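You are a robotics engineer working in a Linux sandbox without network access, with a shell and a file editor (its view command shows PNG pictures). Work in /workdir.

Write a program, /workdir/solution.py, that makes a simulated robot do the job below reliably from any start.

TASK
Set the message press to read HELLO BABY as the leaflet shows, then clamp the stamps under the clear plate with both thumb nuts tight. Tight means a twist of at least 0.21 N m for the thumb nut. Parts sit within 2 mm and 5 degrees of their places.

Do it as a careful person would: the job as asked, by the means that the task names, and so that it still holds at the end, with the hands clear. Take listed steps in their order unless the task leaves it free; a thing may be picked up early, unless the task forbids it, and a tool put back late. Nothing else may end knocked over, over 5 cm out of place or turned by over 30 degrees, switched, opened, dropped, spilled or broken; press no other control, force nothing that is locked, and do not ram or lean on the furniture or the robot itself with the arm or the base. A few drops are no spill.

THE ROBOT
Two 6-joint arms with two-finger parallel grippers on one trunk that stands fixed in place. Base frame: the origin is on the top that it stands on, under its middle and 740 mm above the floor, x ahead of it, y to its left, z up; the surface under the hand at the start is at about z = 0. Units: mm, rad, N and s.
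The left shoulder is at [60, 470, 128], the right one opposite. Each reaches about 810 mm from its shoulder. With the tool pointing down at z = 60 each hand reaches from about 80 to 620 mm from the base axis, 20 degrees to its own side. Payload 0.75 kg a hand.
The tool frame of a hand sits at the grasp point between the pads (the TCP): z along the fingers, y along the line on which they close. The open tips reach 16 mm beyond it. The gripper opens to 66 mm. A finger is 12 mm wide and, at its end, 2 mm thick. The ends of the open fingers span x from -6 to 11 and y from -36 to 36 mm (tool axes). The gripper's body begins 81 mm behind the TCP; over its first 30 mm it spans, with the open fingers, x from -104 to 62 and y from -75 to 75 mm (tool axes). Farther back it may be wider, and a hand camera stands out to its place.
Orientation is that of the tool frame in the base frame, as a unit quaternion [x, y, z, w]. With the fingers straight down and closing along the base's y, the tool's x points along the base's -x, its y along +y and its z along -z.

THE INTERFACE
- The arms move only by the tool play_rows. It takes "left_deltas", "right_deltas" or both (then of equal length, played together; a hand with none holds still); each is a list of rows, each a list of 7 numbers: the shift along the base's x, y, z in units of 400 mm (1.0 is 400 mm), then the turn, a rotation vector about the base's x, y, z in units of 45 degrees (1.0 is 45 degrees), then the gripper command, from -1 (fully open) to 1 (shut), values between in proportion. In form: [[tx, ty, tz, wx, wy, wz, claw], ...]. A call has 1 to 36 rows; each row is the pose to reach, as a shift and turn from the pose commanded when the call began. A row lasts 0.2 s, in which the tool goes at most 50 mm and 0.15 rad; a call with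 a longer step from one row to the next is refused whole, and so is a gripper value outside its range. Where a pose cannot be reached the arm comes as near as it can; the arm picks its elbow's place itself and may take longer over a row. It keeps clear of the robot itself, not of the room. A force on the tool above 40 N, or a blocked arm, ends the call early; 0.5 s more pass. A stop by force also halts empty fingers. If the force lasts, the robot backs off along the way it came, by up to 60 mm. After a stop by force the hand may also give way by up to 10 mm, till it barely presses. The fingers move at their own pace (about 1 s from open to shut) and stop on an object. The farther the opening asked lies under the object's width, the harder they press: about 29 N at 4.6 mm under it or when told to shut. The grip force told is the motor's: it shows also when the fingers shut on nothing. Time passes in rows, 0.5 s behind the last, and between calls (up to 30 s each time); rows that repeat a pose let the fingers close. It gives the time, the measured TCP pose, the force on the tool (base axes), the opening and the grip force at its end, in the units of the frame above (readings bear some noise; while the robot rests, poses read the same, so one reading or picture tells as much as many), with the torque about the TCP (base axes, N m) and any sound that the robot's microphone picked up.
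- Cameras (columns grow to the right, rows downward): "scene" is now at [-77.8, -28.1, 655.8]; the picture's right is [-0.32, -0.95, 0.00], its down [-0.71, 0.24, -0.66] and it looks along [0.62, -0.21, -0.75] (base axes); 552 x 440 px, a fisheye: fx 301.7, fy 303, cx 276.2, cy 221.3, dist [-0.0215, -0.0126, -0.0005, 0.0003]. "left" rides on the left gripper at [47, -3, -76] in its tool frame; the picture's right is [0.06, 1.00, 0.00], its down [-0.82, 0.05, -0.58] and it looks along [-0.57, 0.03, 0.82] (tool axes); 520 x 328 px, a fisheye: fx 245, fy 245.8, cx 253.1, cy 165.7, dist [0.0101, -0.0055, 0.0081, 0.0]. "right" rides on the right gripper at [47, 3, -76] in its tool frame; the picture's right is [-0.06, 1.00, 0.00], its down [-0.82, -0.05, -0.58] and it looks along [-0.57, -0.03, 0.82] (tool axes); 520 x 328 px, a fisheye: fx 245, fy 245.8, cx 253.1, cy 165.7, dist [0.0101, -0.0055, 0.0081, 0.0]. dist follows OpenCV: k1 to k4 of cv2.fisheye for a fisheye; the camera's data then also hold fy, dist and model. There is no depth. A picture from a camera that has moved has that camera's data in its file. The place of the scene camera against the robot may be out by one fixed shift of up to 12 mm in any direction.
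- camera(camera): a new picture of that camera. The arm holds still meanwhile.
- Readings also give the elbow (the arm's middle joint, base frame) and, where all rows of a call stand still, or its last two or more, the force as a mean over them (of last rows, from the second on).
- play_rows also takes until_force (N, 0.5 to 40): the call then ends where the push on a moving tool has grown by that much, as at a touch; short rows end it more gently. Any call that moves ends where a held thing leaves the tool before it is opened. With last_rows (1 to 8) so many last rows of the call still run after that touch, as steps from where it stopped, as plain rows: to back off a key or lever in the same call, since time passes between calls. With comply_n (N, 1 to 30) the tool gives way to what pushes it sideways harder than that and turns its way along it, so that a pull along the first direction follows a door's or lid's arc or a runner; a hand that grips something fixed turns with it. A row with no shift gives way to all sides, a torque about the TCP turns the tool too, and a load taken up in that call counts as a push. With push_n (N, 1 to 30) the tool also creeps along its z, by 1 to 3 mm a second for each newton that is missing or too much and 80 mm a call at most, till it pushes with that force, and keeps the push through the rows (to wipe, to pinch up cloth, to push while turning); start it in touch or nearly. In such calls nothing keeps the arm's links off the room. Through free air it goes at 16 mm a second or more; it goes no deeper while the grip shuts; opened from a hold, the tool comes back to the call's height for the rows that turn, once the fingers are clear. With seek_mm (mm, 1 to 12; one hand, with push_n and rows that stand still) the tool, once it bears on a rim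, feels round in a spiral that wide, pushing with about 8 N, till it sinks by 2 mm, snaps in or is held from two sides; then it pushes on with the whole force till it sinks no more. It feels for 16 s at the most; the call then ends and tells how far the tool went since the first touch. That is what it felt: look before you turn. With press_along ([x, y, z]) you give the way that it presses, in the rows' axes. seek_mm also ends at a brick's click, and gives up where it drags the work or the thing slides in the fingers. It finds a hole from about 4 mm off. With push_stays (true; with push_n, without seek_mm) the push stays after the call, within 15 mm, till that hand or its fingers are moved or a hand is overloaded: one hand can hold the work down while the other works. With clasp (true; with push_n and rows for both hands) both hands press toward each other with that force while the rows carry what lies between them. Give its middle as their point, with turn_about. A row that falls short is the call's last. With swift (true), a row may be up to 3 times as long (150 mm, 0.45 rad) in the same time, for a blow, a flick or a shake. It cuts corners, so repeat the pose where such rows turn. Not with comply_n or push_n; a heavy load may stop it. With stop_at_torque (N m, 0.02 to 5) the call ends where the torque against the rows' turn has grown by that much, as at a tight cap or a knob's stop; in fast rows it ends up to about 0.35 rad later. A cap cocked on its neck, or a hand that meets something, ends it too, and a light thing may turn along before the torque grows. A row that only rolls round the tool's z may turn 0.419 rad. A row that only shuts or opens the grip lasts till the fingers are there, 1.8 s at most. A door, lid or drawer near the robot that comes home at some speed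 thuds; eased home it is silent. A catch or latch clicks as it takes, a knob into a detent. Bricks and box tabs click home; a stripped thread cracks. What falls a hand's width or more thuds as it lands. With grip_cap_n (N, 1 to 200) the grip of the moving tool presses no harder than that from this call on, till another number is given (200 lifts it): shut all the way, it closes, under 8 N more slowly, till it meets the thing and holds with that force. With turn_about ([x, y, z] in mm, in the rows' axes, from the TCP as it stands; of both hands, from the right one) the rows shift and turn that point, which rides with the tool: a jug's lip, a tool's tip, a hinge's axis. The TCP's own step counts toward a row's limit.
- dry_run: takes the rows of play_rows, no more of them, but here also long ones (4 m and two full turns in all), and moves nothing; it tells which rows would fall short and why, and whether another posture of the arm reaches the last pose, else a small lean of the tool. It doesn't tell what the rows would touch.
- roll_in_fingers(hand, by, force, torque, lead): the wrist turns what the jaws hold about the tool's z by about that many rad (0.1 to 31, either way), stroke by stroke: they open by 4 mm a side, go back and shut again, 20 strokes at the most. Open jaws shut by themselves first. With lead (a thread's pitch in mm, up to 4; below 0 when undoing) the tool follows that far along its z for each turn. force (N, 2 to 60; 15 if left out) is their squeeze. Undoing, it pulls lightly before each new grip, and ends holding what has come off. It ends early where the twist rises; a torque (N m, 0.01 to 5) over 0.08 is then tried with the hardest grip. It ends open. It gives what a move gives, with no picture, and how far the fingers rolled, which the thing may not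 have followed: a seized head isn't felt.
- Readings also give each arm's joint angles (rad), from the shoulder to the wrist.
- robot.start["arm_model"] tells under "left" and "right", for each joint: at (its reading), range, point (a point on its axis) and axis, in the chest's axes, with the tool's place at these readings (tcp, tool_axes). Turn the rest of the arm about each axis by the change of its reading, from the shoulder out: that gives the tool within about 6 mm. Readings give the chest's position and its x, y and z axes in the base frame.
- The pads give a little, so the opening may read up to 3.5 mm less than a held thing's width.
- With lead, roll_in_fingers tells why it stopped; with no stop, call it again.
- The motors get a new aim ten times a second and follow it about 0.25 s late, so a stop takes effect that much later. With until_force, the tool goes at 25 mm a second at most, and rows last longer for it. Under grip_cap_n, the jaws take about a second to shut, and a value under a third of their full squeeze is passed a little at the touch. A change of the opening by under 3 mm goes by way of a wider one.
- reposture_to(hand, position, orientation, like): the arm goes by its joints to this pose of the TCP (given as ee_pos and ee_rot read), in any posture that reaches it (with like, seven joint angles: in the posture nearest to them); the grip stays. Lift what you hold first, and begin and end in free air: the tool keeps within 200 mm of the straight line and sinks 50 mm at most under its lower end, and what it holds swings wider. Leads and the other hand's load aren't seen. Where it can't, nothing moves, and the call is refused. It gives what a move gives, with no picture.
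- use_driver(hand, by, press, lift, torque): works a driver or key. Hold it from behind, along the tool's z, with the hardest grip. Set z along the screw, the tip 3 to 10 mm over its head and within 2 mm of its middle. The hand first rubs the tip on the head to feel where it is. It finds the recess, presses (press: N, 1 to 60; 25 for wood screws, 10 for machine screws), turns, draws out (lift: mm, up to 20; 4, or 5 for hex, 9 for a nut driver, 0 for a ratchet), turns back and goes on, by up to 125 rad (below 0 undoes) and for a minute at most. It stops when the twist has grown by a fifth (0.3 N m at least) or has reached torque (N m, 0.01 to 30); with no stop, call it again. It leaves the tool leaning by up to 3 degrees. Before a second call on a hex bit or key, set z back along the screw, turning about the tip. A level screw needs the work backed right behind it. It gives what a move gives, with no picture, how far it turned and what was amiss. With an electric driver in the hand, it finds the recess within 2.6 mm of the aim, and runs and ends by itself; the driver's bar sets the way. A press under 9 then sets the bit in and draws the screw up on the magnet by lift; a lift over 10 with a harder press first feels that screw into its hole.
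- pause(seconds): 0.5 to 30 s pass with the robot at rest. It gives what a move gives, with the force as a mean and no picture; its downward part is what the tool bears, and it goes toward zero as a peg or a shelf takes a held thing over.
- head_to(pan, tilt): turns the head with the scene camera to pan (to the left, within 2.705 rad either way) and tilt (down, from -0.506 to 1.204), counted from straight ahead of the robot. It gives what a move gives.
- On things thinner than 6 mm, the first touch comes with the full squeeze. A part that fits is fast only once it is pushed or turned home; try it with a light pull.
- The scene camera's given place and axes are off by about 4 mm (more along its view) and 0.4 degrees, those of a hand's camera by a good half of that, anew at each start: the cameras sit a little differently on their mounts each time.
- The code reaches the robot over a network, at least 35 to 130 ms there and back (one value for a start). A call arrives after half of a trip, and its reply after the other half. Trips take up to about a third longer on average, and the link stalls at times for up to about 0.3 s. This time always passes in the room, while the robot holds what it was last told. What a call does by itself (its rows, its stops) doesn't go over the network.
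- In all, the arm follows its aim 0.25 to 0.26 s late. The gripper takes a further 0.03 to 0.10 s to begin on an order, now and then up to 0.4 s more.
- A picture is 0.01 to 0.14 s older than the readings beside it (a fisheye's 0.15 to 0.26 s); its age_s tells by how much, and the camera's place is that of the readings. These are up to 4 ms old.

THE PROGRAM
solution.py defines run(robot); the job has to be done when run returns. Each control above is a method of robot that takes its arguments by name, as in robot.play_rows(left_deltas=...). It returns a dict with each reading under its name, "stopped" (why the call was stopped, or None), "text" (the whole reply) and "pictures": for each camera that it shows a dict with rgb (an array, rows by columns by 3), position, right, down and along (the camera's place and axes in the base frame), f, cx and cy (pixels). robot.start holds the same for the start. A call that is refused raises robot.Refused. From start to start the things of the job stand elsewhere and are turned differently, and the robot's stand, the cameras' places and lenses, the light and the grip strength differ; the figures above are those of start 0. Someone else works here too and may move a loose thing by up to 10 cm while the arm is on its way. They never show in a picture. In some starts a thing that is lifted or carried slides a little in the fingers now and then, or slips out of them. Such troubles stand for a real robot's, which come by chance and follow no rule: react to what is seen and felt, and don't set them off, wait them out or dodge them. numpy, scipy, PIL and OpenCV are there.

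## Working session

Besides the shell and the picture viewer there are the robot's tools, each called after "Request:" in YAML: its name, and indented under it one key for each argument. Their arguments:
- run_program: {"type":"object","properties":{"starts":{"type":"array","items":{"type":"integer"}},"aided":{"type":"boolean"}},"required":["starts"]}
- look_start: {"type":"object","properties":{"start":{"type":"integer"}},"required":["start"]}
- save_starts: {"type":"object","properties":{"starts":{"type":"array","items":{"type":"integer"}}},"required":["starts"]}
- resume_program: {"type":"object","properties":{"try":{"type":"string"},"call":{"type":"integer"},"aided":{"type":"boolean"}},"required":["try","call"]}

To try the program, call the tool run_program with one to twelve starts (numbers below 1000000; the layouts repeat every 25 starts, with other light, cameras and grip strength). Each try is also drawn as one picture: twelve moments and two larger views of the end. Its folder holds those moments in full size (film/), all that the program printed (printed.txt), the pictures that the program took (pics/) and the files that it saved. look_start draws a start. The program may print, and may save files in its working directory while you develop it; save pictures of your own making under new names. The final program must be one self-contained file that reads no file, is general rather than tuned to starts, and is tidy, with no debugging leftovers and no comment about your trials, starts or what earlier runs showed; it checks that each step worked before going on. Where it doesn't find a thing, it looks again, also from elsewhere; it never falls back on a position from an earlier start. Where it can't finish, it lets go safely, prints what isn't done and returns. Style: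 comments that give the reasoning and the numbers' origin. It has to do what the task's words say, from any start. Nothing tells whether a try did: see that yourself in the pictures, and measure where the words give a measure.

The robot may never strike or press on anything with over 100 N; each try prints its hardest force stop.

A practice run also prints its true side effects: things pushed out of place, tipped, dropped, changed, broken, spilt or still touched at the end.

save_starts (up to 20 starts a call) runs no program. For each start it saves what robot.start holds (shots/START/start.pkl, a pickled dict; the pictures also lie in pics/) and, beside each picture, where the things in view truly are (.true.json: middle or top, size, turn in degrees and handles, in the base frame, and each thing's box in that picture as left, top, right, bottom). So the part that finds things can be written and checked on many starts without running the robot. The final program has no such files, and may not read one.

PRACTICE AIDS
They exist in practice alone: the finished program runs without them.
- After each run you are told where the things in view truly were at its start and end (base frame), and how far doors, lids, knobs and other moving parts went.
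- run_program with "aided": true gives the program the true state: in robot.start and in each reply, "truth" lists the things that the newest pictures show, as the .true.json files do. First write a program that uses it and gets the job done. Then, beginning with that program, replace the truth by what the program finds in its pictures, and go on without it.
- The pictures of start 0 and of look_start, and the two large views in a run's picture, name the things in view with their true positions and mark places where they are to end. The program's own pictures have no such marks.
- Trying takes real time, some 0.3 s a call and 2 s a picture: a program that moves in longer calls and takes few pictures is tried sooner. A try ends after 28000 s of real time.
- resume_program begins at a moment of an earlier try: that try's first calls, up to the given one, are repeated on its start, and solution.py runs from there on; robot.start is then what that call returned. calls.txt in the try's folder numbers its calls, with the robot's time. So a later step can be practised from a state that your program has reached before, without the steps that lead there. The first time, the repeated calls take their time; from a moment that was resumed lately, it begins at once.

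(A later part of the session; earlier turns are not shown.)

```bash
cd /workdir; cat src/f_survey.py src/g_routes.py src/h_calibrate.py
```

```text
# ------------------------------------------------------------------ the table, from the scene camera

CELL = 2.0                                  # mm a cell of the map; the picture resolves about as much
MAP = np.stack(np.meshgrid(np.arange(-200, 760, CELL), np.arange(-660, 660, CELL), indexing="ij"), axis=-1)
SURE = 0.035                                # a patch this pink is most likely a stamp; fainter ones are mostly glare


def tints(rgb, table):
    """Lightness, teal, pink and blue against the table's colour, as log ratios: free of light and colour cast."""
    red, green, blue = np.moveaxis(np.log((rgb + 8) / (table + 8)), -1, 0)
    return (red + green + blue) / 3, green - red, red + blue - 2 * green, blue - red


def matches(layer, parts, yaw):
    """The layer's weighted means over groups of rectangles (x0, x1, y0, y1), laid at each cell with this yaw."""
    reach = max(math.hypot(max(map(abs, r[:2])), max(map(abs, r[2:]))) for _, group in parts for r in group)
    steps = np.arange(-int(reach / CELL) - 1, int(reach / CELL) + 2) * CELL
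    x, y = np.moveaxis(np.stack(np.meshgrid(steps, steps, indexing="ij"), axis=-1) @ rot((0, 0, yaw))[:2, :2], -1, 0)
    kernel = np.zeros(x.shape, np.float32)
    for weight, group in parts:
        inside = np.any([(x > x0) & (x < x1) & (y > y0) & (y < y1) for x0, x1, y0, y1 in group], axis=0)
        kernel += weight * inside / inside.sum()
    return cv2.filter2D(layer.astype(np.float32), -1, kernel, borderType=cv2.BORDER_CONSTANT)


def best_match(layer, parts, yaws, bonus=0.0):
    """The best score of a pattern, and its pose."""
    best = (-np.inf, None)
    for yaw in np.asarray(yaws) * DEG:
        scores = matches(layer, parts, yaw) + bonus
        cell = np.unravel_index(scores.argmax(), scores.shape)
        best = max(best, (scores[cell], flat(*MAP[cell], 0, yaw)), key=lambda found: found[0])
    return best


def mirrored(*rectangles):
    return [(*sorted((a * x0, a * x1)), *sorted((b * y0, b * y1)))
            for x0, x1, y0, y1 in rectangles for a in (1, -1) for b in (1, -1)]


class Survey:
    """What one picture shows, read off maps of the table from straight above."""

    def __init__(self, view):
        self.view = view
        middle = (np.abs(MAP[..., 0] - 230) < 300) & (np.abs(MAP[..., 1]) < 450)
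        pixels = self.pixels(0)
        self.table = np.median(view.sample(view.rgb, pixels)[middle & view.shows(pixels)], axis=0)

    def pixels(self, height):
        return self.view.pixels(np.dstack([MAP, np.full(MAP.shape[:2], float(height))]))

    def maps(self, height):
        pixels = self.pixels(height)
        shown = self.view.shows(pixels)
        return [layer * shown for layer in tints(self.view.sample(self.view.rgb, pixels), self.table)]

    def teal(self, height):
        light, teal, _, _ = self.maps(height)
        return np.clip((teal - 0.08) / 0.1, 0, 1) * (light > -0.7)

    def cover(self, boxes):
        """From here on, what these boxes hide in the picture is left out."""
        mask = np.zeros(self.view.grey.shape, np.uint8)
        shares = np.array(list(itertools.product((-1, 1), np.linspace(-1, 1, 5), np.linspace(-1, 1, 5))))
        for middle, half in boxes:
            outline = self.view.pixels(apply(middle, shares * half))
            cv2.fillConvexPoly(mask, cv2.convexHull(outline.round().astype(np.int32)), 1)
        self.view.covered = self.view.covered | (mask > 0)

    def press(self):
        """The press, by the four teal brackets round its grey deck."""
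        parts = ((1, mirrored((44, 55, 76, 112), (24, 55, 100, 112))),
                 (-1, mirrored((0, 41, 0, 97), (0, 60, 0, 70), (0, 18, 0, 118))))
        score, p = best_match(self.teal(20), parts, range(-45, 46, 3))
        if score < 0.25:
            return None
        guess = inverse(self.view.pose) @ p
        fit = self.view.fit(press_lines(inverse(guess)[:3, 3]), guess, spread((3, 3, 8), (1e-4, 1e-4, 0.03)), (2, 2, 2))
        return self.view.pose @ fit.pose

    def trays(self):
        """The trays are the large teal patches: 104 x 148 mm, less their pockets."""
        count, labels, stats, _ = cv2.connectedComponentsWithStats((self.teal(12) > 0.5).astype(np.uint8))
        found = []
        for label in range(1, count):
            if 7000 < stats[label, cv2.CC_STAT_AREA] * CELL ** 2 < 30000:
                middle, size, angle = cv2.minAreaRect(MAP[labels == label].astype(np.float32))
                found.append(box(flat(*middle, 0, angle * DEG), (-size[0] / 2, -size[1] / 2, 0),
                                 (size[0] / 2, size[1] / 2, 12)))
        return found

    def leaflet(self):
        """The leaflet's lower edge: a step to lighter and bluer paper, 420 mm long, with print behind it."""
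        light, _, _, blue = self.maps(0)
        # Dark places, as the parked hands, are no paper.
        usable = ndimage.minimum_filter(self.view.shows(self.pixels(0)) & (light > -0.8), 7, mode="constant")
        step = sum(np.clip((np.roll(layer, -3, axis=0) - np.roll(layer, 3, axis=0)) / 0.05, -1, 1) / 2
                   for layer in (light, blue))
        grain = np.clip(np.abs(light - cv2.GaussianBlur(light, (0, 0), 3)) / 0.04 - 0.3, 0, 1)
        printed = matches(grain * usable, ((1, [(30, 110, -170, 170)]), (-1, [(-40, -15, -170, 170)])), 0)
        parts = ((1, [(-4, 4, -210, 210)]), (-0.5, [(-4, 4, -294, -214), (-4, 4, 214, 294)]))
        score, p = best_match(step * usable, parts, np.arange(-30, 30.1, 1.5), np.minimum(printed, 0.4))
        return p if score > 0.95 else None

    def plate(self):
        """On the table the plate looks dark, with a teal knob in its middle."""
        dark = np.clip((-self.maps(2)[0] - 0.2) / 0.3, 0, 1)
        knob = matches(self.teal(28), ((1, [(-9, 9, -9, 9)]),), 0)
        parts = ((1, mirrored((0, 38, 30, 98))), (-1, mirrored((42, 54, 0, 110), (0, 54, 102, 114))))
        score, p = best_match(dark, parts, range(0, 180, 4), 0.5 * knob)
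        return p if score > 0.9 else None

    def small_things(self):
        """(strength, kind, pose) of each pink patch: a nut is vivid, a stamp faint but for its letter."""
        light, _, pink, _ = self.maps(17)
        pink = cv2.GaussianBlur(pink * (light > -0.9), (0, 0), 0.8)
        vivid = cv2.GaussianBlur(np.clip(pink, 0, 0.6), (0, 0), 3)
        faint = np.clip(pink, 0, 0.2)
        # Whatever is wider than 60 mm is light or floor, not a thing.
        faint -= cv2.morphologyEx(cv2.GaussianBlur(faint, (0, 0), 2), cv2.MORPH_OPEN, np.ones((30, 30), np.uint8))
        faint = cv2.GaussianBlur(faint, (0, 0), 3.5)
        found = []
        for kind, layer, least, width in (("nut", vivid, 0.33, 26), ("stamp", faint, 0.02, 22)):
            peaks = (layer == ndimage.maximum_filter(layer, 9)) & (layer > least)
            for strength, place in sorted(zip(layer[peaks], map(tuple, MAP[peaks])), reverse=True):
                if all(apart(flat(*place), p) > width for _, _, p in found):
                    found.append((float(strength), kind, flat(*place)))
        return found


# ------------------------------------------------------------------ ways through the room

TABLE = box(np.eye(4), (-2000, -2000, -100), (2000, 2000, 0))


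def robot_boxes(arms):
    return moved(arms[0].base, MAST) + [b for arm in arms for b in moved(arm.base, base_boxes(arm.link.shoulder))]


class Space:
    """What one arm has to keep clear of: the given boxes, the table, the mast and its own base."""

    def __init__(self, arm, boxes, load=None):
        self.arm, self.load = arm, np.zeros((0, 3)) if load is None else load
        self.mast = moved(arm.base, MAST)
        self.boxes = boxes + [TABLE]
        self.body = robot_boxes([arm])
        # Ways lead 14 mm above all low things: a load that slips has then not far to fall.
        tops = [middle[2, 3] + np.abs(middle[2, :3]) @ half for middle, half in boxes]
        self.ceiling = 14 + max([top for top in tops if top < 100], default=50)

    def points(self, p, opening):
        return apply(p, np.vstack([hand_points(round(opening)), self.load]))

    def gaps(self, q, opening):
        """Clearance from the room, and from the robot itself, which counts the forearm (35 mm thick) too."""
        frames = self.arm.link.frames(q)
        forearm = apply(self.arm.base, np.linspace(frames[2][:3, 3], frames[3][:3, 3], 12))
        points = self.points(self.arm.pose_at(q), opening)
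        return clearance(points, self.boxes), min(clearance(points, self.body), clearance(forearm, self.mast) - 35)

    def gap(self, q, opening):
        return min(self.gaps(q, opening))

    def aloft(self, q):
        """The way from q up over the low things; at the arm's full length it also draws in."""
        p = self.arm.pose_at(q)
        rise = self.ceiling - self.points(p, FULL_OPENING)[:, 2].min()
        if rise < 3:
            return []
        inward = unit((self.arm.shoulder - p[:3, 3]) * (1, 1, 0))
        for share in (0, 0.2, 0.5, 1):
            path = self.arm.straight(q, pose(rise * (UP + share * inward)) @ p)
            if path:
                return path
        return []

    def across(self, a, b):
        """Joint path along a straight line of the TCP, with the hand rolling evenly, or None."""
        first, last = self.arm.pose_at(a), self.arm.pose_at(b)
        count = 2 + int(max(np.linalg.norm(last[:3, 3] - first[:3, 3]) / 20, np.abs(b - a).max() / 0.12))
        path = []
        for share in np.arange(1, count) / count:
            q, between = a + share * (b - a), first + share * (last - first)
            along = unit(between[:3, 2])
            side = unit(np.cross(along, (1, 0, 0)))
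            found = self.arm.link.backward(inverse(self.arm.base) @ pose(
                between[:3, 3], np.array([np.cross(side, along), side, along]).T))
            if found is None:
                return None
            path.append(np.r_[(found - self.arm.bend(found))[:5], q[5]])
        return path + [b] if all(self.arm.takes(q, 0.02) for q in path) else None

    def swing(self, a, b):
        count = 2 + int(np.abs(b - a).max() / 0.06)
        return list(np.linspace(a, b, count)[1:])

    def drawn_in(self, q, radius, height):
        """The joints that hold the hand straight down, this far out in the direction that the arm has at q."""
        direction = self.arm.link.hand * q[0]
        place = self.arm.link.shoulder * (1, 1, 0) + (radius * math.cos(direction), radius * math.sin(direction), height)
        return np.r_[self.arm.link.backward(pose(place) @ hand_down(direction))[:5], q[5]]

    def route(self, goal, opening):
        """The shortest of a few ways to the joints goal that keeps 12 mm clear, or else the clearest.

        It comes in two legs: up and across, and down.
        """
        start = self.arm.q
        up, down = self.aloft(start), self.aloft(goal)
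        a, b = ([start] + up)[-1], ([goal] + down)[-1]
        wanted = min(12, self.gap(a, opening) - 1, self.gap(b, opening) - 1)
        stops = [[]] + [[self.drawn_in(q, radius, height) for q in ends] for radius, height in
                        ((400, 150), (320, 150), (400, 280), (280, 250))
                        for ends in ([a], [b], [np.r_[a[:5], b[5]]], [np.r_[b[:5], a[5]]], [a, b])]
        best = (-np.inf, None)
        for between, join in itertools.product(stops, (self.across, self.swing)):
            parts = [join(*ends) for ends in itertools.pairwise([a, *between, b])]
            if None in parts:
                continue
            middle = list(itertools.chain(*parts))
            best = max(best, (min(self.gap(q, opening) for q in middle), middle), key=lambda way: way[0])
            if best[0] >= wanted:
                break
        if best[0] < min(wanted, 2):
            raise Trouble(f"no clear way for the {self.arm.name} arm")
        return up + best[1], ([goal] + down)[-2::-1]

    def travel(self, p, opening=None):
        """The hand halts between the legs: the lagging joints would cut the corner and stick 10 mm off."""
        goal = self.arm.joints_for(p, 0.02)
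        if goal is None:
            raise Trouble(f"the {self.arm.name} arm does not reach {np.round(p[:3, 3])}")
        width = self.arm.opening if opening is None else max(opening, self.arm.opening)
        for leg in filter(None, self.route(goal, width)):
            self.arm.follow([self.arm.q] + leg, opening=opening)

    def viewpoint(self, target, depth, yaws=range(0, 360, 45), leans=(0, 20, 35, -20)):
        """The handiest pose that has the target this far ahead of the open fingers, or None."""
        outward = unit((target - self.arm.shoulder) * (1, 1, 0))
        best = (np.inf, None)
        for yaw, lean in itertools.product(yaws, leans):
            p = pose(target, rot(np.cross(outward, UP) * lean * DEG)) @ hand_down(yaw * DEG) @ pose((10, 0, -depth))
            q = self.arm.joints_for(p, 0.1)
            if q is None:
                continue
            cost = leans.index(lean) * 2 + np.abs(q - self.arm.q).max()
            if cost < best[0] and self.gap(q, FULL_OPENING) > 20:
                best = (cost, p)
        return best[1]


# ------------------------------------------------------------------ learning where an arm truly is

def seat_camera(arm):
    """The camera sits a few mm off its given place; the fingers in its first picture tell by how much."""
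    view = View(arm.robot.start["pictures"][arm.name])
    fit = view.fit(finger_lines(arm.opening), inverse(arm.mount), spread(2.5, 0.004), (12, 8, 4, 2, 2))
    arm.mount = inverse(fit.pose)


def bracket_search(view, guess, doubt, seed):
    """Random search, with this covariance, for the pose that puts the press's four brackets on teal."""
    teal = np.log((view.rgb[..., 1] + 8) / (view.rgb[..., 0] + 8))
    teal = np.clip((teal - np.percentile(teal[~view.covered], 35)) / 0.1 - 1, 0, 1) * (view.grey > 45) * ~view.covered
    on = [(50, y, 18) for y in (80, 88, 96, 106)] + [(x, 106, 18) for x in (27, 34, 42)]
    off = [(36, 84, 20), (28, 92, 20), (50, 60, 18), (8, 106, 18), (68, 90, 8), (68, 115, 8), (40, 126, 8)]
    points = np.vstack([np.array(on + off) * (a, b, 1) for a in (1, -1) for b in (1, -1)])
    weights = np.tile([1] * len(on) + [-1] * len(off), 4)
    random, best, root = np.random.default_rng(seed), np.zeros(6), np.linalg.cholesky(doubt)
    for narrowing, blur in ((1.2, 4), (0.7, 3), (0.4, 2.5), (0.25, 2), (0.15, 1.5), (0.1, 1.5)):
        draws = best + random.standard_normal((3000, 6)) * narrowing
        draws[0] = best
        errors = draws @ root.T
        pixels = view.project(apply(guess, points + np.cross(errors[:, None, 3:], points) + errors[:, None, :3]))
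        found = view.sample(cv2.GaussianBlur(teal.astype(np.float32), (0, 0), blur), pixels) * view.shows(pixels)
        best = draws[np.argmax(found @ weights - 0.15 * (draws ** 2).sum(axis=1))]
    return guess @ from_twist(root @ best)


class Calibration:
    """Least squares for an arm's joint errors and for its base's place on the map, from fits of the press."""

    # The wrist's offsets make up most of the 2 to 6 degrees that the tool may be off; the gives come from its weight.
    USUAL = np.array([0, 0, 0, 0, 0, 0, 0.004, -0.003, -0.015, -0.003, 0, 0, 0])
    WIDTHS = np.array([0.018, 0.015, 0.015, 0.06, 0.04, 0.06, 0.005, 0.005, 0.005, 0.005, 7, 7, 0.01])
    SCATTER = np.linalg.inv(spread(0.7, 0.004))     # what the joints' steps and friction add to each fit's error

    def __init__(self, arm, press):
        self.arm, self.press, self.sightings = arm, press, []
        self.values, self.doubt = self.USUAL, np.eye(13)
        self.set(self.values)

    def set(self, values):
        self.arm.errors = values[:10]
        self.arm.base = self.press @ flat(values[10], values[11], 0, values[12]) @ inverse(self.press)

    def miss(self, values, q, seen):
        """How far the press, as seen from the camera at q, lies from where these values would have it."""
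        self.set(values)
        return to_twist(inverse(self.arm.pose_at(q) @ self.arm.mount @ seen) @ self.press)

    def misses(self, values):
        parts = [(values - self.USUAL) / self.WIDTHS]
        for q, fit in self.sightings:
            scatter = 4 * np.linalg.inv(fit.information + 1e-6 * np.eye(6)) + self.SCATTER
            miss = np.linalg.solve(np.linalg.cholesky(scatter), self.miss(values, q, fit.pose))
            parts.append(miss / (1 + miss @ miss / 40) ** 0.25)
        return np.concatenate(parts)

    def slopes(self, function):
        steps = np.array([function(self.values + 0.01 * step) for step in np.diag(self.WIDTHS)])
        return (steps - function(self.values)).T / 0.01

    def add(self, view):
        """Finds the press in a picture, as far off as the values are still in doubt, and learns from it."""
        guess = inverse(view.pose) @ self.press
        slopes = self.slopes(lambda values: self.miss(values, self.arm.q, guess))
        doubt = slopes @ self.doubt @ slopes.T + 6 * self.SCATTER
        for seed in range(4):
            start = bracket_search(view, guess, doubt, seed)
            fit = view.fit(press_lines(inverse(start)[:3, 3]), guess, np.linalg.inv(4 * doubt), (8, 4, 2, 2), start=start)
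            note("calibrate", self.arm.name, seed, fit.quality, fit.count, to_twist(inverse(guess) @ fit.pose))  # DEV
            if fit.quality > 0.55 and fit.count > 80:
                self.sightings.append((self.arm.q, fit))
                break
        for _ in range(6):
            slopes = self.slopes(self.misses)
            self.doubt = np.linalg.inv(slopes.T @ slopes)
            self.values = self.values - self.doubt @ slopes.T @ self.misses(self.values) * self.WIDTHS
        self.set(self.values)


def calibrate(arm, press, boxes):
    """Looks at the press with the hand turned and leaning in several ways, till five pictures fit well."""
    calibration, side = Calibration(arm, press), math.copysign(1, arm.shoulder[1])
    for yaw, lean, depth in ((-80, 0, 135), (-170, 0, 110), (-110, 15, 100), (-40, 22, 100), (20, -10, 85),
                             (-135, 15, 130), (60, 10, 110), (-90, 0, 150), (0, 20, 140)):
        space = Space(arm, boxes)
        p = space.viewpoint(apply(press, (0, 10 * side, DECK)), depth, [side * yaw], (lean, lean + 14, lean + 28))
        if p is not None and len(calibration.sightings) < 5:
            space.travel(p, FULL_OPENING)
            calibration.add(arm.look())
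    note("errors", arm.errors * 1e3, arm.base[:2, 3], arm.friction * 1e3)  # DEV
    if len(calibration.sightings) < 3:
        raise Trouble(f"the {arm.name} hand's camera does not find the press")
```

```bash
cd /workdir; cat src/i_find.py src/j_things.py src/k_plan.py
```

```text
# ------------------------------------------------------------------ things in a hand's picture (poses on the map)

GRAIN = 0.5         # mm a pixel of a straightened patch


def straightened(view, p, half):
    """The picture's part on the plane z = 0 of p, out to half either way; x runs down the rows."""
    steps = np.arange(-half, half + GRAIN / 2, GRAIN)
    pixels = view.pixels(apply(p, np.stack(np.meshgrid(steps, steps, [0.0], indexing="ij"), axis=-1)[:, :, 0]))
    return view.sample(view.rgb, pixels), view.shows(pixels)


def inked(view, p, half):
    """Ink is a narrow line that is darker, above all in green, than what lies on both sides of it."""
    rgb, shown = straightened(view, p, half)
    red, green, blue = np.moveaxis(np.log(rgb + 8), -1, 0)
    dark = cv2.morphologyEx(green, cv2.MORPH_BLACKHAT, np.ones((9, 9), np.uint8))
    pink = cv2.GaussianBlur(red + blue - 2 * green, (0, 0), 1.5)
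    return np.clip(dark, 0, 0.7) * np.clip((pink - np.median(pink[shown])) / 0.15 + 0.2, 0, 1) * shown if shown.any() else 0 * dark


@functools.cache
def letter_patch(letter, degrees):
    patch = np.zeros((8 * 49, 8 * 49), np.uint8)
    for stroke in strokes(letter):
        points = (stroke @ rot((0, 0, degrees * DEG)).T)[:, 1::-1] / GRAIN * 8 + 195.5
        cv2.polylines(patch, [points.round().astype(np.int32)], False, 255, 27)
    return cv2.GaussianBlur(cv2.resize(patch, (49, 49), interpolation=cv2.INTER_AREA).astype(np.float32), (0, 0), 1)


def best_letter(view, face, reach, turns):
    """(likeness, letter, pose of the face) of the letter that is most like the ink within reach of face."""
    ink, best = inked(view, face, 12 + reach), (0.0, None, face)
    # A faint noise floor keeps blank patches from matching by chance.
    ink = (ink + 0.02 * (np.indices(ink.shape).sum(axis=0) % 2)).astype(np.float32)
    steps = np.arange(-reach, reach + GRAIN / 2, GRAIN)
    for letter, degrees in itertools.product(LETTERS, turns):
        scores = cv2.matchTemplate(ink, letter_patch(letter, degrees), cv2.TM_CCOEFF_NORMED)
        row, col = np.unravel_index(scores.argmax(), scores.shape)
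        if scores[row, col] > best[0]:
            best = (float(scores[row, col]), letter, face @ flat(steps[row], steps[col], 0, degrees * DEG))
    return best


def fit_stamp(view, guess, letter, prior, reaches=(6, 2, 2)):
    """Fits a stamp, with the prior's axes in the middle of its head. Gives its pose and the fit's quality."""
    middle = HEAD[0]
    samples = placed(inverse(middle), stamp_lines(letter, tilt_of(guess) > 0.6))
    fit = view.fit(samples, inverse(view.pose) @ guess @ middle, prior, reaches, moved(inverse(middle), [HEAD, FOOT]))
    return view.pose @ fit.pose @ inverse(middle), fit.quality


def fit_askew(view, guess, letter, tight, loose):
    """Fits a stamp with a tight prior on its lean, and with a loose one, which has to do clearly better.

    Seen from straight above, the faint lower edges fold onto the strong upper ones; that proves nothing.
    """
    plain, askew = fit_stamp(view, guess, letter, tight), fit_stamp(view, guess, letter, loose, (8, 4, 2, 2))
    leans = np.linalg.norm(rotvec(inverse(plain[0]) @ askew[0])) > 6 * DEG
    return askew if leans and askew[1] > plain[1] + 0.06 and face_shown(view, askew[0]) < math.cos(14 * DEG) else plain


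def face_shown(view, p):
    """The cosine of the angle under which the camera sees a stamp's face."""
    return float(unit(view.pose[:3, 3] - apply(p, (0, 0, FACE))) @ p[:3, 2])


def read_face(view, p):
    """(likeness, letter, pose) from the face of a stamp whose head has been fitted either way round."""
    likeness, letter, face = best_letter(view, p @ pose((0, 0, FACE)), 1.5, (0, 180))
    return likeness, letter, p if face[:3, 0] @ p[:3, 0] > 0 else p @ flat(0, 0, 0, math.pi)


def find_upright(view, place, reach):
    """(pose, letter) of a stamp that shows its letter within reach of place, or None."""
    likeness, letter, face = best_letter(view, flat(*place[:2], place[2] + FACE), reach, range(0, 360, 8))
    if likeness < 0.5:
        return None
    p = face @ pose((0, 0, -FACE))
    for _ in range(2):
        # It may stand askew on the edge of something.
        p, quality = fit_askew(view, p, letter, *(spread((3, 3, 4), (lean, lean, 0.1)) for lean in (0.015, 0.2)))
        before = letter
        likeness, letter, p = read_face(view, p)
        note("  upright", before, letter, likeness, quality, tilt_of(p) / DEG)  # DEV
        if letter == before and likeness > 0.7 and quality > 0.45:
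            return p, letter
    return None


def pink_middle(view, place, reach, least):
    """The middle of the patch nearest to place that is pinker than its surroundings by least, or None."""
    half = reach + 30
    rgb, shown = straightened(view, pose(place), half)
    red, green, blue = np.moveaxis(np.log(cv2.GaussianBlur(rgb, (0, 0), 2) + 8), -1, 0)
    pink = red + blue - 2 * green
    if not shown.any():
        return None
    pink = np.clip(pink - np.median(pink[shown & (pink > np.percentile(pink[shown], 40))]), 0, 2 * least) * shown
    pink = cv2.GaussianBlur(pink, (0, 0), 7 / GRAIN)
    offsets = np.moveaxis(np.indices(pink.shape), 0, -1) * GRAIN - half
    peaks = offsets[(pink == ndimage.maximum_filter(pink, 21)) & (pink > 0.6 * least)]
    peaks = [peak for peak in peaks if np.hypot(*peak) < reach]
    return place + (*min(peaks, key=np.linalg.norm), 0) if peaks else None


def resting(p, body, floor):
    """The pose, raised or lowered till the body's lowest corner is on the floor."""
    return raised(p, floor - corners(moved(p, body))[:, 2].min())


def find_tipped(view, place, reach, known):
    """(pose, letter or None) of a stamp that lies on a side or on its face near place, or None.

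    From some sides several poses fit about as well, so the known one is given a head start.
    """
    def fitted(p, reaches):
        return fit_stamp(view, p, None, spread(4, np.where(np.abs(p[2, :3]) > 0.5, 0.12, 0.015)), reaches)

    middle = pink_middle(view, place + 18 * UP, reach, 0.04)
    if middle is None:
        return None
    guesses = [flat(*middle[:2], 0, yaw * DEG) @ pose(axes=rot(np.array(tip) * DEG)) @ pose((0, 0, -12))
               for tip, yaws in (((90, 0, 0), 360), ((0, 90, 0), 360), ((180, 0, 0), 180)) for yaw in range(0, yaws, 15)]
    found = sorted((fitted(resting(p, [HEAD, FOOT], place[2]), (7, 2)) for p in guesses), key=lambda item: -item[1])
    starts = [(p, 0.0) for p, _ in found[:8]]
    if tilt_of(known) > 45 * DEG:
        starts.append((fitted(known, (7, 2))[0], 0.15))
    ranked = []
    for start, lead in starts:
        p, quality = fitted(start, (2, 2))
        likeness, letter, turned = read_face(view, p) if face_shown(view, p) > 0.25 else (0.4, None, p)
        # A face in view has to show a letter.
        ranked.append((quality + lead + 0.4 * (likeness - 0.4), turned, letter if likeness > 0.7 else None))
    ranked.sort(key=lambda item: -item[0])
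    note("  tipped", [(round(s, 2), l, np.round(p[:3, 2], 1).tolist()) for s, p, l in ranked[:4]])  # DEV
    return ranked[0][1:] if ranked[0][0] > 0.45 else None


def fit_round(view, guess, model, prior, reaches=(6, 2, 2), start=None):
    """Fits a nut or the plate, whose outlines depend on where the camera is. Gives the pose and the quality."""
    guess, start = (None if p is None else inverse(view.pose) @ p for p in (guess, start))
    fit = view.fit(model(inverse(guess if start is None else start)[:3, 3]), guess, prior, reaches, start=start)
    return view.pose @ fit.pose, fit.quality


def find_nut(view, place, reach):
    middle = pink_middle(view, place + 12 * UP, reach, 0.3)
    if middle is None:
        return None
    p, quality = max((fit_round(view, flat(*middle[:2], place[2], yaw * DEG), nut_lines, spread(3, (0.015, 0.015, 0.15)),
                                (8, 4, 2, 2)) for yaw in (0, 15, 30)), key=lambda found: found[1])
    note("  nut", quality)  # DEV
    return p if quality > 0.55 else None


def find_plate(view, guess):
    p, quality = max((fit_round(view, guess, functools.partial(plate_lines, dark=dark),
                                spread((7, 7, 4), (0.015, 0.015, 0.05)), (18, 8, 4, 2, 2)) for dark in (True, False)),
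                     key=lambda found: found[1])
    note("  plate", quality)  # DEV
    return p if quality > 0.6 else None


# ------------------------------------------------------------------ the loose things and their grasps

# The tool's pose in the thing's frame, the width gripped, and what it adds to the cost of setting the thing home.
Grasp = collections.namedtuple("Grasp", "tool width drawback")
PITCHES = (0, 12, -12, 25, -25, 38, -38)


def tips_at(height, yaw, pitch, depth=0.0, aside=0.0):
    """The tool that closes level on a point of a thing's axis, with its tips so far beyond and beside it."""
    return pose((0, 0, height)) @ hand_down(yaw * DEG) @ pose(axes=rot((0, pitch * DEG, 0))) @ pose((aside, 0, depth) - TIPS)


class Thing:
    """A loose thing. Till a hand's camera has measured it, only its place is known, to about 10 mm.

    body: its boxes. turns: its symmetries. height: of its seat on the press. entry: how far above that it bears on
    a rim when it misses. feet: where it would bear. placed: the place on the press where it has been set, or None.
    """

    letter, feet, turns = None, [(0, 0, 0)], (0, 180)

    def __init__(self, p, strength=1.0):
        self.pose, self.strength = p, strength
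        self.measured, self.placed, self.looks, self.failed = False, None, 0, collections.Counter()

    def __str__(self):
        return " ".join(filter(None, (type(self).__name__.lower(), self.letter)))

    @classmethod
    def seat(cls, at):
        return flat(*at, cls.height)

    @property
    def middle(self):
        return self.pose @ self.body[0][0]

    @property
    def opaque(self):
        return self.body

    def boxes(self):
        if self.measured:
            return moved(self.pose, self.body)
        return [box(self.pose, (-19, -19, 0), (19, 19, 28))] if self.strength > SURE else []

    def outline(self):
        """Points all over the body, 12 mm apart at the most, so that no other thing fits between them."""
        return np.vstack([apply(middle, list(itertools.product(*(np.linspace(-h, h, 2 + int(h / 6)) for h in half))))
                          for middle, half in self.body])

    def offset(self, seat, p):
        return min((to_twist(inverse(seat) @ other) for other in self.alike(p)), key=lambda off: abs(off[5]))

    def alike(self, p):
        return [p @ flat(0, 0, 0, turn * DEG) for turn in self.turns]

    def nearest(self, p):
        """Of the poses that look like p, the one nearest to the pose known so far."""
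        return max(self.alike(p), key=lambda other: np.sum(other[:3, :3] * self.pose[:3, :3]))

    def seated(self, view, seat):
        """The pose at which the view shows the thing in its seat, to the task's 2 mm and 5 degrees, or None."""
        self.pose = self.nearest(seat)
        p = self.find(view, seat[:3, 3], 8)
        off = np.full(6, np.inf) if p is None else self.offset(seat, p)
        note("seated?", self, off)  # DEV
        return p if np.abs(off[:3]).max() < 2 and np.linalg.norm(off[3:]) < 5 * DEG else None


class Stamp(Thing):
    body, height, entry = [HEAD, FOOT], SEAT, 5.1
    # Seated, the upper 11 mm of the head stand above the deck, and the rows leave room only across the long side.
    # A lying stamp is taken 3 mm higher, to pass over the 12 mm high tray that it may lie against.
    grasps = [Grasp(tips_at(13.5, yaw, side + pitch, -1 - abs(pitch) / 30 - 3 * bool(side % 180 and abs(pitch) < 30)),
                    25.7 if yaw % 180 else 21.5, 0 if yaw % 180 and not side and abs(pitch) < 30 else np.inf)
              for yaw in range(0, 360, 90) for side in range(0, 360, 90) for pitch in PITCHES]

    @property
    def turns(self):
        return (0, 180) if self.letter in (None, "H", "O") else (0,)

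    def find(self, view, place, reach):
        p, letter = find_upright(view, place, reach) or find_tipped(view, place, reach, self.pose) or (None, None)
        if p is None:
            return None
        known, self.letter = self.letter, letter
        p, self.letter = self.nearest(p), letter or known
        return p

    def fit(self, view, guess, prior, reaches):
        return fit_stamp(view, guess, self.letter, prior, reaches)

    def seated(self, view, seat):
        """A pocket leaves 0.7 mm and 2 degrees of play. A stamp on its rim is higher, and so seems to stand aside."""
        p, quality = self.fit(view, seat, spread((0.6, 0.6, 0.3), (0.01, 0.01, 0.025)), (4, 2, 2))
        likeness, letter, p = read_face(view, p)
        off = self.offset(seat, p)
        note("seated?", self, letter, likeness, quality, off)  # DEV
        reads = letter == self.letter and likeness > 0.85 and quality > 0.55
        return p if reads and math.hypot(*off[:2]) < 0.9 and abs(off[5]) < 2 * DEG else None


class Nut(Thing):
    # A nut sinks 4.4 mm onto its stud before the thread takes.
    body, height, entry, turns, bears = column(np.eye(4), 14, 0, 15), 45.4, 4.4, range(0, 360, 45), False
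    # Each pad takes two lobes, 11 mm apart; it is that wide only from 2 mm behind its tip on.
    grasps = [Grasp(tips_at(10, yaw + 22.5, pitch, 6 - abs(pitch) / 12, 0.5), 26.4, np.inf if pitch else 0)
              for yaw in range(0, 360, 45) for pitch in PITCHES]

    def offset(self, seat, p):
        """On its stud, a nut may be turned anyhow, and lower by any way."""
        off = super().offset(seat, p)
        return np.r_[off[:2], max(off[2], 0), off[3:5], 0]

    def find(self, view, place, reach):
        p = find_nut(view, place, reach)
        return None if p is None else self.nearest(p)

    def fit(self, view, guess, prior, reaches):
        return fit_round(view, guess, nut_lines, prior, reaches)


class Plate(Thing):
    body, opaque, height, entry, feet = [KNOB, SHEET], [KNOB], 33.5, 15.5, [(*at, 0) for at in STUDS]
    # Fingers that close along the plate keep it from tipping on one stud, and the camera sees both its ends.
    grasps = [Grasp(tips_at(28, yaw, pitch, 5), 27.4, 1.5 * abs(math.sin(yaw * DEG)))
              for yaw in range(0, 360, 30) for pitch in PITCHES]

    def boxes(self):
        return moved(self.pose, self.body)

    def find(self, view, place, reach):
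        return find_plate(view, self.pose)

    def fit(self, view, guess, prior, reaches):
        return fit_round(view, guess, plate_lines, prior, reaches)


# ------------------------------------------------------------------ choosing the arm, the grasp and a place to regrasp

HOVER = 27.0        # from this far above a grasp the camera sees the thing between the fingers
RELAY_COST = 3.0    # putting down and regrasping: worse than a lean of 12 degrees, better than one of 25
SPOTS = [flat(x, y) for x in range(60, 481, 20) for y in range(-420, 421, 20)]

# One carry, to the thing's seat (final) or to a place on the table.
Move = collections.namedtuple("Move", "cost arm grasp opening end final")


def lean_cost(tool):
    """The hand's body meets the table at a lean of 57 degrees toward its camera, or of 41 away from it."""
    lean = math.acos(np.clip(-tool[2, 2], -1, 1)) / DEG
    return 0.5 * (lean / 12) ** 2 if lean < (56 if tool[2, 0] < 0 else 42) else np.inf


def effort(space, p, grasp):
    """(cost, opening of the fingers) to take or leave a thing at p with this grasp."""
    tool, best = p @ grasp.tool, (np.inf, None)
    q = space.arm.joints_for(tool, 0.1) if lean_cost(tool) < np.inf else None
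    above = None if q is None else space.arm.joints_for(raised(tool, HOVER), 0.07)
    if above is None:
        return best
    cost = lean_cost(tool) + 0.05 * abs(q[5]) + 4 * max(0, 0.6 + space.arm.link.crank - above[2])
    for play, drawback in ((15, 0), (10, 0.6), (7, 2)):
        room, body = space.gaps(q, grasp.width + play)
        if room > 1.5 and body > 5:
            best = min(best, (cost + drawback + max(0, 4.5 - room) + 0.1 * max(0, 30 - body), grasp.width + play))
        if room > 4.5:
            break
    return best


def cheapest(p, options, bound):
    """(cost, option) of the best of the options (cost so far, space, grasp), sorted by cost, at p."""
    best = (bound, None)
    for option in options:
        cost, space, grasp = option[:3]
        if cost + lean_cost(p @ grasp.tool) < best[0]:
            best = min(best, (cost + effort(space, p, grasp)[0], option), key=lambda found: found[0])
    return best


def stances(thing):
    """The ways in which a thing can rest on the table, upright first."""
    tips = ((90, 0, 0), (-90, 0, 0), (0, 90, 0), (0, -90, 0), (180, 0, 0)) if isinstance(thing, Stamp) else ()
    return [np.eye(4)] + [resting(pose(axes=rot(np.array(tip) * DEG)) @ inverse(HEAD[0]), thing.body, 0) for tip in tips]


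def free_spots(thing, boxes, stance, detour):
    """(cost, pose) of places on the table with room round the thing, the cheapest first."""
    outline = apply(stance, thing.outline())
    inner = np.abs(outline[:, :2]).max(axis=0).min()
    ranked = [(detour(spot) + 0.04 * max(0, 40 - room), spot) for spot in SPOTS
              if (room := clearance(apply(spot, [(0, 0, 5), (0, 0, 25)]), boxes) - inner) > 14]
    for cost, spot in sorted(ranked, key=lambda item: item[0]):
        for yaw in range(0, 360, 30):
            p = spot @ flat(0, 0, 0, yaw * DEG)
            if clearance(apply(p, outline), boxes) > 12:
                yield cost, p @ stance


def regrasp(thing, seat, stance, starts, ends, boxes, best):
    """A move that is cheaper than best, if there is one, to a spot where one of the ends can take the thing on."""
    least = [min((cost + lean_cost(stance @ grasp.tool) for cost, _, grasp, *_ in options), default=np.inf)
             for options in (starts, ends)]
    for cost, p in free_spots(thing, boxes, stance, lambda spot: 0.002 * (apart(spot, thing.pose) + apart(spot, seat))):
        cost += RELAY_COST
        if cost + least[0] + min(least[1], 40) >= best.cost - 0.3:
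            break
        # Where none can, the thing is at least brought nearer.
        cost += cheapest(p, ends, min(40 + 0.05 * apart(p, seat), best.cost - cost - least[0]))[0]
        first, option = cheapest(p, starts, best.cost - cost - 0.01)
        if option is not None:
            best = Move(cost + first, option[1].arm, option[2], option[3], p, False)
    return best


def plan(thing, seat, arms, boxes, active):
    """The first move of the cheapest way to bring a thing to its seat; its cost is infinite if there is none."""
    starts, ends, flips, best = [], [], [], Move(np.inf, *[None] * 5)
    for space, grasp in itertools.product([Space(arm, boxes) for arm in arms], thing.grasps):
        start, opening = effort(space, thing.pose, grasp)
        start += 0.5 * (space.arm is not active) + 12 * thing.failed[space.arm.name, id(grasp)]
        end, goal = min(((grasp.drawback + effort(space, p, grasp)[0], p) for p in thing.alike(seat)
                         if grasp.drawback < np.inf), key=lambda found: found[0], default=(np.inf, None))
        starts.append((start, space, grasp, opening))
        ends.append((end, space, grasp))
        flips.append((lean_cost(grasp.tool), space, grasp))
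        if start + end < best.cost:
            best = Move(start + end, space.arm, grasp, opening, goal, True)
    starts, ends, flips = (sorted((option for option in options if option[0] < np.inf), key=lambda option: option[0])
                           for options in (starts, ends, flips))
    boxes = boxes + robot_boxes(arms)
    best = regrasp(thing, seat, np.eye(4), starts, ends, boxes, best) if ends else best
    if best.cost == np.inf and tilt_of(thing.pose) > 45 * DEG:
        # A stamp that cannot be stood up from where it lies is first laid on a side in the open.
        for side in stances(thing)[1:]:
            best = regrasp(thing, seat, side, starts, flips, boxes, best)
    return best
```

```bash
cd /workdir; cat src/l_place.py; cat x_main.py devrun.py tr.py; ls runs
```

```text
# ------------------------------------------------------------------ keeping track of the table

class Workplace:
    """The arms, and what is known of the things. All poses lie on the scene camera's map."""

    def __init__(self, robot):
        self.robot = robot
        self.arms = [Arm(robot, name) for name in ("left", "right")]
        for arm in self.arms:
            seat_camera(arm)
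        self.things, self.fixed, self.paper, self.trays = [], [], [], []
        self.press, self.lift, self.active, self.lost = None, 0.0, None, None

    def boxes(self, *without):
        return self.fixed + [b for thing in self.things if thing not in without for b in thing.boxes()]

    def space(self, arm):
        return Space(arm, self.boxes(arm.load), None if arm.load is None else apply(arm.held, arm.load.outline()))

    def park(self, arm):
        """Beside the table's middle, out of the scene camera's view of it and of the other arm's way."""
        self.space(arm).travel(pose(arm.shoulder + (230, 0, 100)) @ hand_down(), FULL_OPENING)

    def use(self, arm):
        """One arm works at a time."""
        if self.active not in (None, arm):
            self.park(self.active)
        self.active = arm

    def overview(self, pan):
        self.use(None)
        self.robot.head_to(pan=pan, tilt=1.2 - abs(pan) / 4)
        view = View(self.robot.camera(camera="scene")["pictures"]["scene"])
        view.pose = raised(view.pose, self.lift)
        return view

    def prepare(self):
        for arm in self.arms:
            self.park(arm)
        self.find_fixtures()
        for arm in self.arms:
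            self.use(arm)
            calibrate(arm, self.press, self.boxes())
        self.inspect_all(SURE)
        # Things may have been moved meanwhile.
        self.take_stock(self.overview(0.0))
        self.inspect_all(SURE)
        return True

    def find_fixtures(self):
        for pan in (0.0, 0.45, -0.45):
            view = self.overview(pan)
            press = Survey(view).press()
            if press is not None:
                break
        else:
            raise Trouble("the press is not in view")
        # The press's size in the picture tells the error of the camera's height.
        self.press, self.lift = flat(*press[:2, 3], 0, yaw_of(press)), -press[2, 3]
        view.pose = raised(view.pose, self.lift)
        survey = Survey(view)
        survey.cover(press_boxes(self.press) + robot_boxes(self.arms))
        self.trays, leaflet = survey.trays(), survey.leaflet()
        self.fixed = press_boxes(self.press) + self.trays
        if leaflet is not None:
            self.paper = [leaflet_box(leaflet, 1, 12)]
            self.fixed.append(leaflet_box(leaflet @ flat(-4, 0), 150, 8))
        self.take_stock(view)

    def take_stock(self, view, near=None):
        """Adds what the view shows and is not known yet. A hand's view counts only near the place looked at."""
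        survey = Survey(view)
        # From afar, the grey of the press passes for pink.
        survey.cover(self.paper + robot_boxes(self.arms) + [b for t in self.things if t.placed for b in t.boxes()]
                     + press_boxes(self.press) * (near is None))
        for strength, kind, p in survey.small_things():
            reached = min(apart(p, pose(arm.shoulder)) for arm in self.arms) < 700 and -140 < p[0, 3] < 680
            if reached and abs(p[1, 3]) < 600 and (near is None or apart(p, near) < 150) and all(
                    apart(p, thing.middle) > 20 for thing in self.things):
                self.things.append((Nut if kind == "nut" else Stamp)(raised(p, self.floor_at(p)), strength))
        if not any(isinstance(thing, Plate) for thing in self.things) and (p := survey.plate()) is not None:
            self.things.append(Plate(p))
        note("stock", [(str(t), np.round(t.pose[:2, 3]).tolist(), round(t.strength, 3)) for t in self.things if not t.measured])  # DEV

    def floor_at(self, p):
        """About how high a thing stands there: on the plate, the deck or a pocket's rim, in a tray, or on the table."""
        point = np.array([[*p[:2, 3], 11]])
        for plate in self.things:
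            if isinstance(plate, Plate) and plate.placed and clearance(point + 25 * UP, plate.boxes()) < 2:
                return 40
        return 16 if clearance(point, press_boxes(self.press)) < 0 else 4 if clearance(point, self.trays) < -6 else 0

    def measure(self, thing, view, reach):
        """The pose at which the view shows the thing, within reach of where it was known to be, or None."""
        bottom = corners(moved(thing.pose, thing.body))[:, 2].min()
        p = thing.find(view, np.r_[thing.middle[:2, 3], bottom], reach)
        note("measure", thing, None if p is None else to_twist(inverse(thing.pose) @ p))  # DEV
        if p is None or any(t is not thing and t.placed and type(t) is type(thing) and
                            np.linalg.norm((t.pose - p)[:3, 3]) < 10 for t in self.things):
            return None
        # Away from the press, the arm's idea of its height is a few mm off; the floor tells better.
        floor = self.floor_at(p @ thing.body[0][0])
        level = resting(p, thing.body, floor)
        thing.pose, thing.measured = level if floor < 10 and abs(level[2, 3] - p[2, 3]) < 6 else p, True
        self.things = [t for t in self.things if t is thing or t.placed or apart(t.middle, thing.middle) > 16]
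        return p

    def lose(self, thing, near):
        self.things, self.lost = [t for t in self.things if t is not thing], near

    def look_at(self, target, depth, **ways):
        """A picture of the target from the nearer hand that has a place to take it from, or None."""
        for arm in sorted(self.arms, key=lambda a: apart(pose(target), pose(a.shoulder)) - 30 * (a is self.active)):
            p = self.space(arm).viewpoint(target, depth, **ways)
            if p is not None:
                self.use(arm)
                self.space(arm).travel(p, FULL_OPENING)
                return arm.look()
        return None

    def inspect(self, thing):
        """A close look; each further one is from another side."""
        ways = dict(yaws=[130 * thing.looks + d for d in (0, 40, -40)], leans=(20, 0, 35, -20)) if thing.looks else {}
        thing.looks += 1
        target = thing.middle[:3, 3]
        view = self.look_at(target, 120 if isinstance(thing, Plate) else 85, **ways)
        if view is None or self.measure(thing, view, 18) is not None:
            return
        # A nut that was half hidden looks as faint as a stamp.
        nut = Nut(thing.pose)
        if isinstance(thing, Stamp) and self.measure(nut, view, 18) is not None:
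            self.things.append(nut)
        elif pink_middle(view, target, 18, 0.04) is None and thing.looks > isinstance(thing, Plate):
            self.lose(thing, self.lost)

    def inspect_all(self, least):
        while todo := [t for t in self.things if not t.measured and t.looks < 3 and t.strength > least]:
            here = self.press if self.active is None else self.active.pose
            side = 0 if self.active is None else np.sign(self.active.shoulder[1])
            self.inspect(min(todo, key=lambda t: apart(t.pose, here) + 1000 * (t.pose[1, 3] * side < 0)))

    def look_round(self, near):
        view = self.look_at(near[:3, 3] * (1, 1, 0), 170)
        if view is not None:
            self.take_stock(view, near)

    def searches(self):
        """Ever wider ways to look for what is missing; each gives how faint a patch is then worth a close look."""
        yield SURE
        if self.lost is not None:
            near, self.lost = self.lost, None
            self.look_round(near)
            yield SURE
        for pan in (0.0, 0.6, -0.6):
            self.take_stock(self.overview(pan))
            yield SURE
        for x, y in [self.press[:2, 3], *((x, y) for y in (400, 200, 0, -200, -400) for x in (60, 260, 460))]:
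            self.look_round(flat(x, y))
            yield SURE
        yield 0.0

    def provide(self, kind, letter):
        """The loose things of this kind and letter. A lying stamp that hides its letter may be any."""
        for least in self.searches():
            self.inspect_all(least)
            for wanted in (letter, None):
                found = [t for t in self.things if isinstance(t, kind) and t.measured and not t.placed and t.letter == wanted]
                if found:
                    return found
        return []


def run(robot):
    R,_,save=devrun.install(globals(),robot);job=None
    try:
        job=devrun.restore(globals(),R)
        if job is None: job=Job(R)
        else: job.prepare=lambda:True
        try:
            job.work();print("DONE")
        except Unfinished as reason:
            print("not done:",reason)
        job.leave()
    finally: save(job)
"""dev: logging wrappers; the lines marked DEV in src are dropped from the final file"""
import os; os.environ['OMP_NUM_THREADS']=os.environ['OPENBLAS_NUM_THREADS']='1'
import sys,pickle,traceback,time,numpy as np
np.set_printoptions(linewidth=220,suppress=True,precision=2)
class Log:
    def __init__(s,robot): s._r=robot; s.start=robot.start; s.Refused=robot.Refused; s.log=[('start',{},robot.start)]; s.views=[]; s.t=0
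    def __getattr__(s,n):
        f=getattr(s._r,n)
        def g(**k):
            r=f(**k); s.log.append((n,k,r)); s.t=r.get('t',s.t); return r
        return g
def install(G,robot):
    R=Log(robot);out=open('notes.txt','w')
    def note(*a):
        a=[x*[1,1,1,1e3,1e3,1e3] if isinstance(x,np.ndarray) and x.shape==(6,) and np.abs(x[3:]).max()<1.6 else round(float(x),2) if isinstance(x,(float,np.floating)) else x for x in a]
        print('[c%d v%d t%d]'%(len(R.log)-1,len(R.views)-1,R.t),*a,file=out,flush=True)
    G['note']=note
    look=G['Arm'].look
    def look2(s):
        v=look(s);R.views.append(dict(call=len(R.log)-1,arm=s.name,pose=v.pose,mount=s.mount,opening=s.opening,q=s.q,base=s.base,errors=s.errors));return v
    G['Arm'].look=look2
    def save(job=None):
        pickle.dump(R.log,open('log.pkl','wb'));pickle.dump(dict(views=R.views,press=getattr(job,'press',None),fixed=getattr(job,'fixed',None),**getattr(R,'extra_',{}) if 'extra_' in R.__dict__ else {}),open('views.pkl','wb'))
    return R,note,save

# checkpoints: the Job's state at a call, for resume_program (/workdir/resume.txt: "RUN call")
def _dump(job):
    def arm(a): return {k:v for k,v in a.__dict__.items() if k not in('robot','link','load')}|dict(load=job.things.index(a.load) if a.load in job.things else None)
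    import collections
    d={k:v for k,v in job.__dict__.items() if k not in('robot','arms','things','active','prepare')}
    for k,v in d.items():
        if isinstance(v,list) and any(x is t for x in v for t in job.things): d[k]=('things',[job.things.index(x) for x in v])
    return dict(job=d,arms=[arm(a)|dict(reply={k:v for k,v in a.reply.items() if k!='pictures'}) for a in job.arms],things=[(type(t).__name__,dict(t.__dict__)|dict(failed=collections.Counter())) for t in job.things],active=None if job.active is None else job.arms.index(job.active))
def checkpointer(G,R):
    C={}
    def checkpoint(job):
        C[len(R.log)-1+R.first]=pickle.loads(pickle.dumps(_dump(job)));pickle.dump(dict(C=C,start=R.origin),open('check.pkl','wb'));G['note']('checkpoint',len(R.log)-1+R.first)
    G['checkpoint']=checkpoint
def load(G,R,run,call):
    D=pickle.load(open(f'/workdir/runs/{run}/check.pkl','rb'));d=D['C'][call];R.start=D['start'];R.origin=D['start'];R.first=call
    job=G['Job'](R);job.things=[]
    for n,st in d['things']:
        t=G[n].__new__(G[n]);t.__dict__.update(st);job.things.append(t)
    job.__dict__.update({k:[job.things[i] for i in v[1]] if isinstance(v,tuple) and v[0]=='things' else v for k,v in d['job'].items()})
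    for a,st in zip(job.arms,d['arms']):
        a.__dict__.update(st);a.load=None if a.load is None else job.things[a.load]
    job.active=None if d['active'] is None else job.arms[d['active']]
    return job
def restore(G,R):
    R.first=0;R.origin=R.start;checkpointer(G,R)
    if R.start.get('t',0)==0 and 'arm_model' in R.start and len(R.start.get('pictures',{}))==3: return None
    run,call=open('/workdir/resume.txt').read().split();job=load(G,R,run,int(call));R.log[0]=('start',{},R.origin);return job
"""dev: python tr.py RUN c0 c1 name  - calls with truth + notes"""
import pickle,sys,re,numpy as np
np.set_printoptions(linewidth=220,suppress=True,precision=1)
d,c0,c1,name=sys.argv[1],int(sys.argv[2]),int(sys.argv[3]),sys.argv[4]
L=pickle.load(open(f'runs/{d}/log.pkl','rb'));N={}
for l in open(f'runs/{d}/notes.txt'):
    m=re.match(r'\[c(\d+) (v\S+)',l)
    if m and 'checkpoint' not in l and ' press ' not in l: N.setdefault(int(m[1]),[]).append(m[2]+l[l.index(']')+1:].rstrip()[:170])
for i in range(c0,c1+1):
    n,k,r=L[i]
    T=[(*t['centre'],t['yaw'],t.get('tilt')) for t in r.get('truth',[]) if name in t['name']]
    T=' '.join(str(np.array(t,float).round().astype(int).tolist()) for t in T)
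    if n=='play_rows':
        a='left' if 'left_deltas' in k else 'right'
        print(i,a[0],len(k[a+'_deltas']),'ee',np.array(r[a+'_ee_pos']),'F',np.array(r[a+'_ft_force']),r[a+'_grip_width'],T,r['stopped'] or '',r.get('sound') or '')
    elif n!='camera': print(i,n,k)
    for x in N.get(i,[]): print('      ',x)
002_start1
004_start0
005_start4
005_start6
006_start3
007_start7
008_start28
008_start3
009_start28
009_start3
009_start53
010_start28
010_start3
010_start53
010_start7
010_start78
011_start0
011_start1
011_start2
011_start3
011_start4
011_start5
011_start6
011_start7
011_start8
012_start0
012_start10
012_start12
012_start17
012_start5
012_start9
013_start13
013_start3
014_start13
015_start26
015_start27
015_start31
015_start44
016_start25
016_start29
016_start30
016_start33
016_start34
016_start35
016_start36
016_start37
016_start39
016_start40
016_start41
016_start42
017_start28
017_start32
017_start35
017_start38
017_start41
017_start42
017_start43
017_start45
017_start46
017_start47
017_start48
017_start49
```

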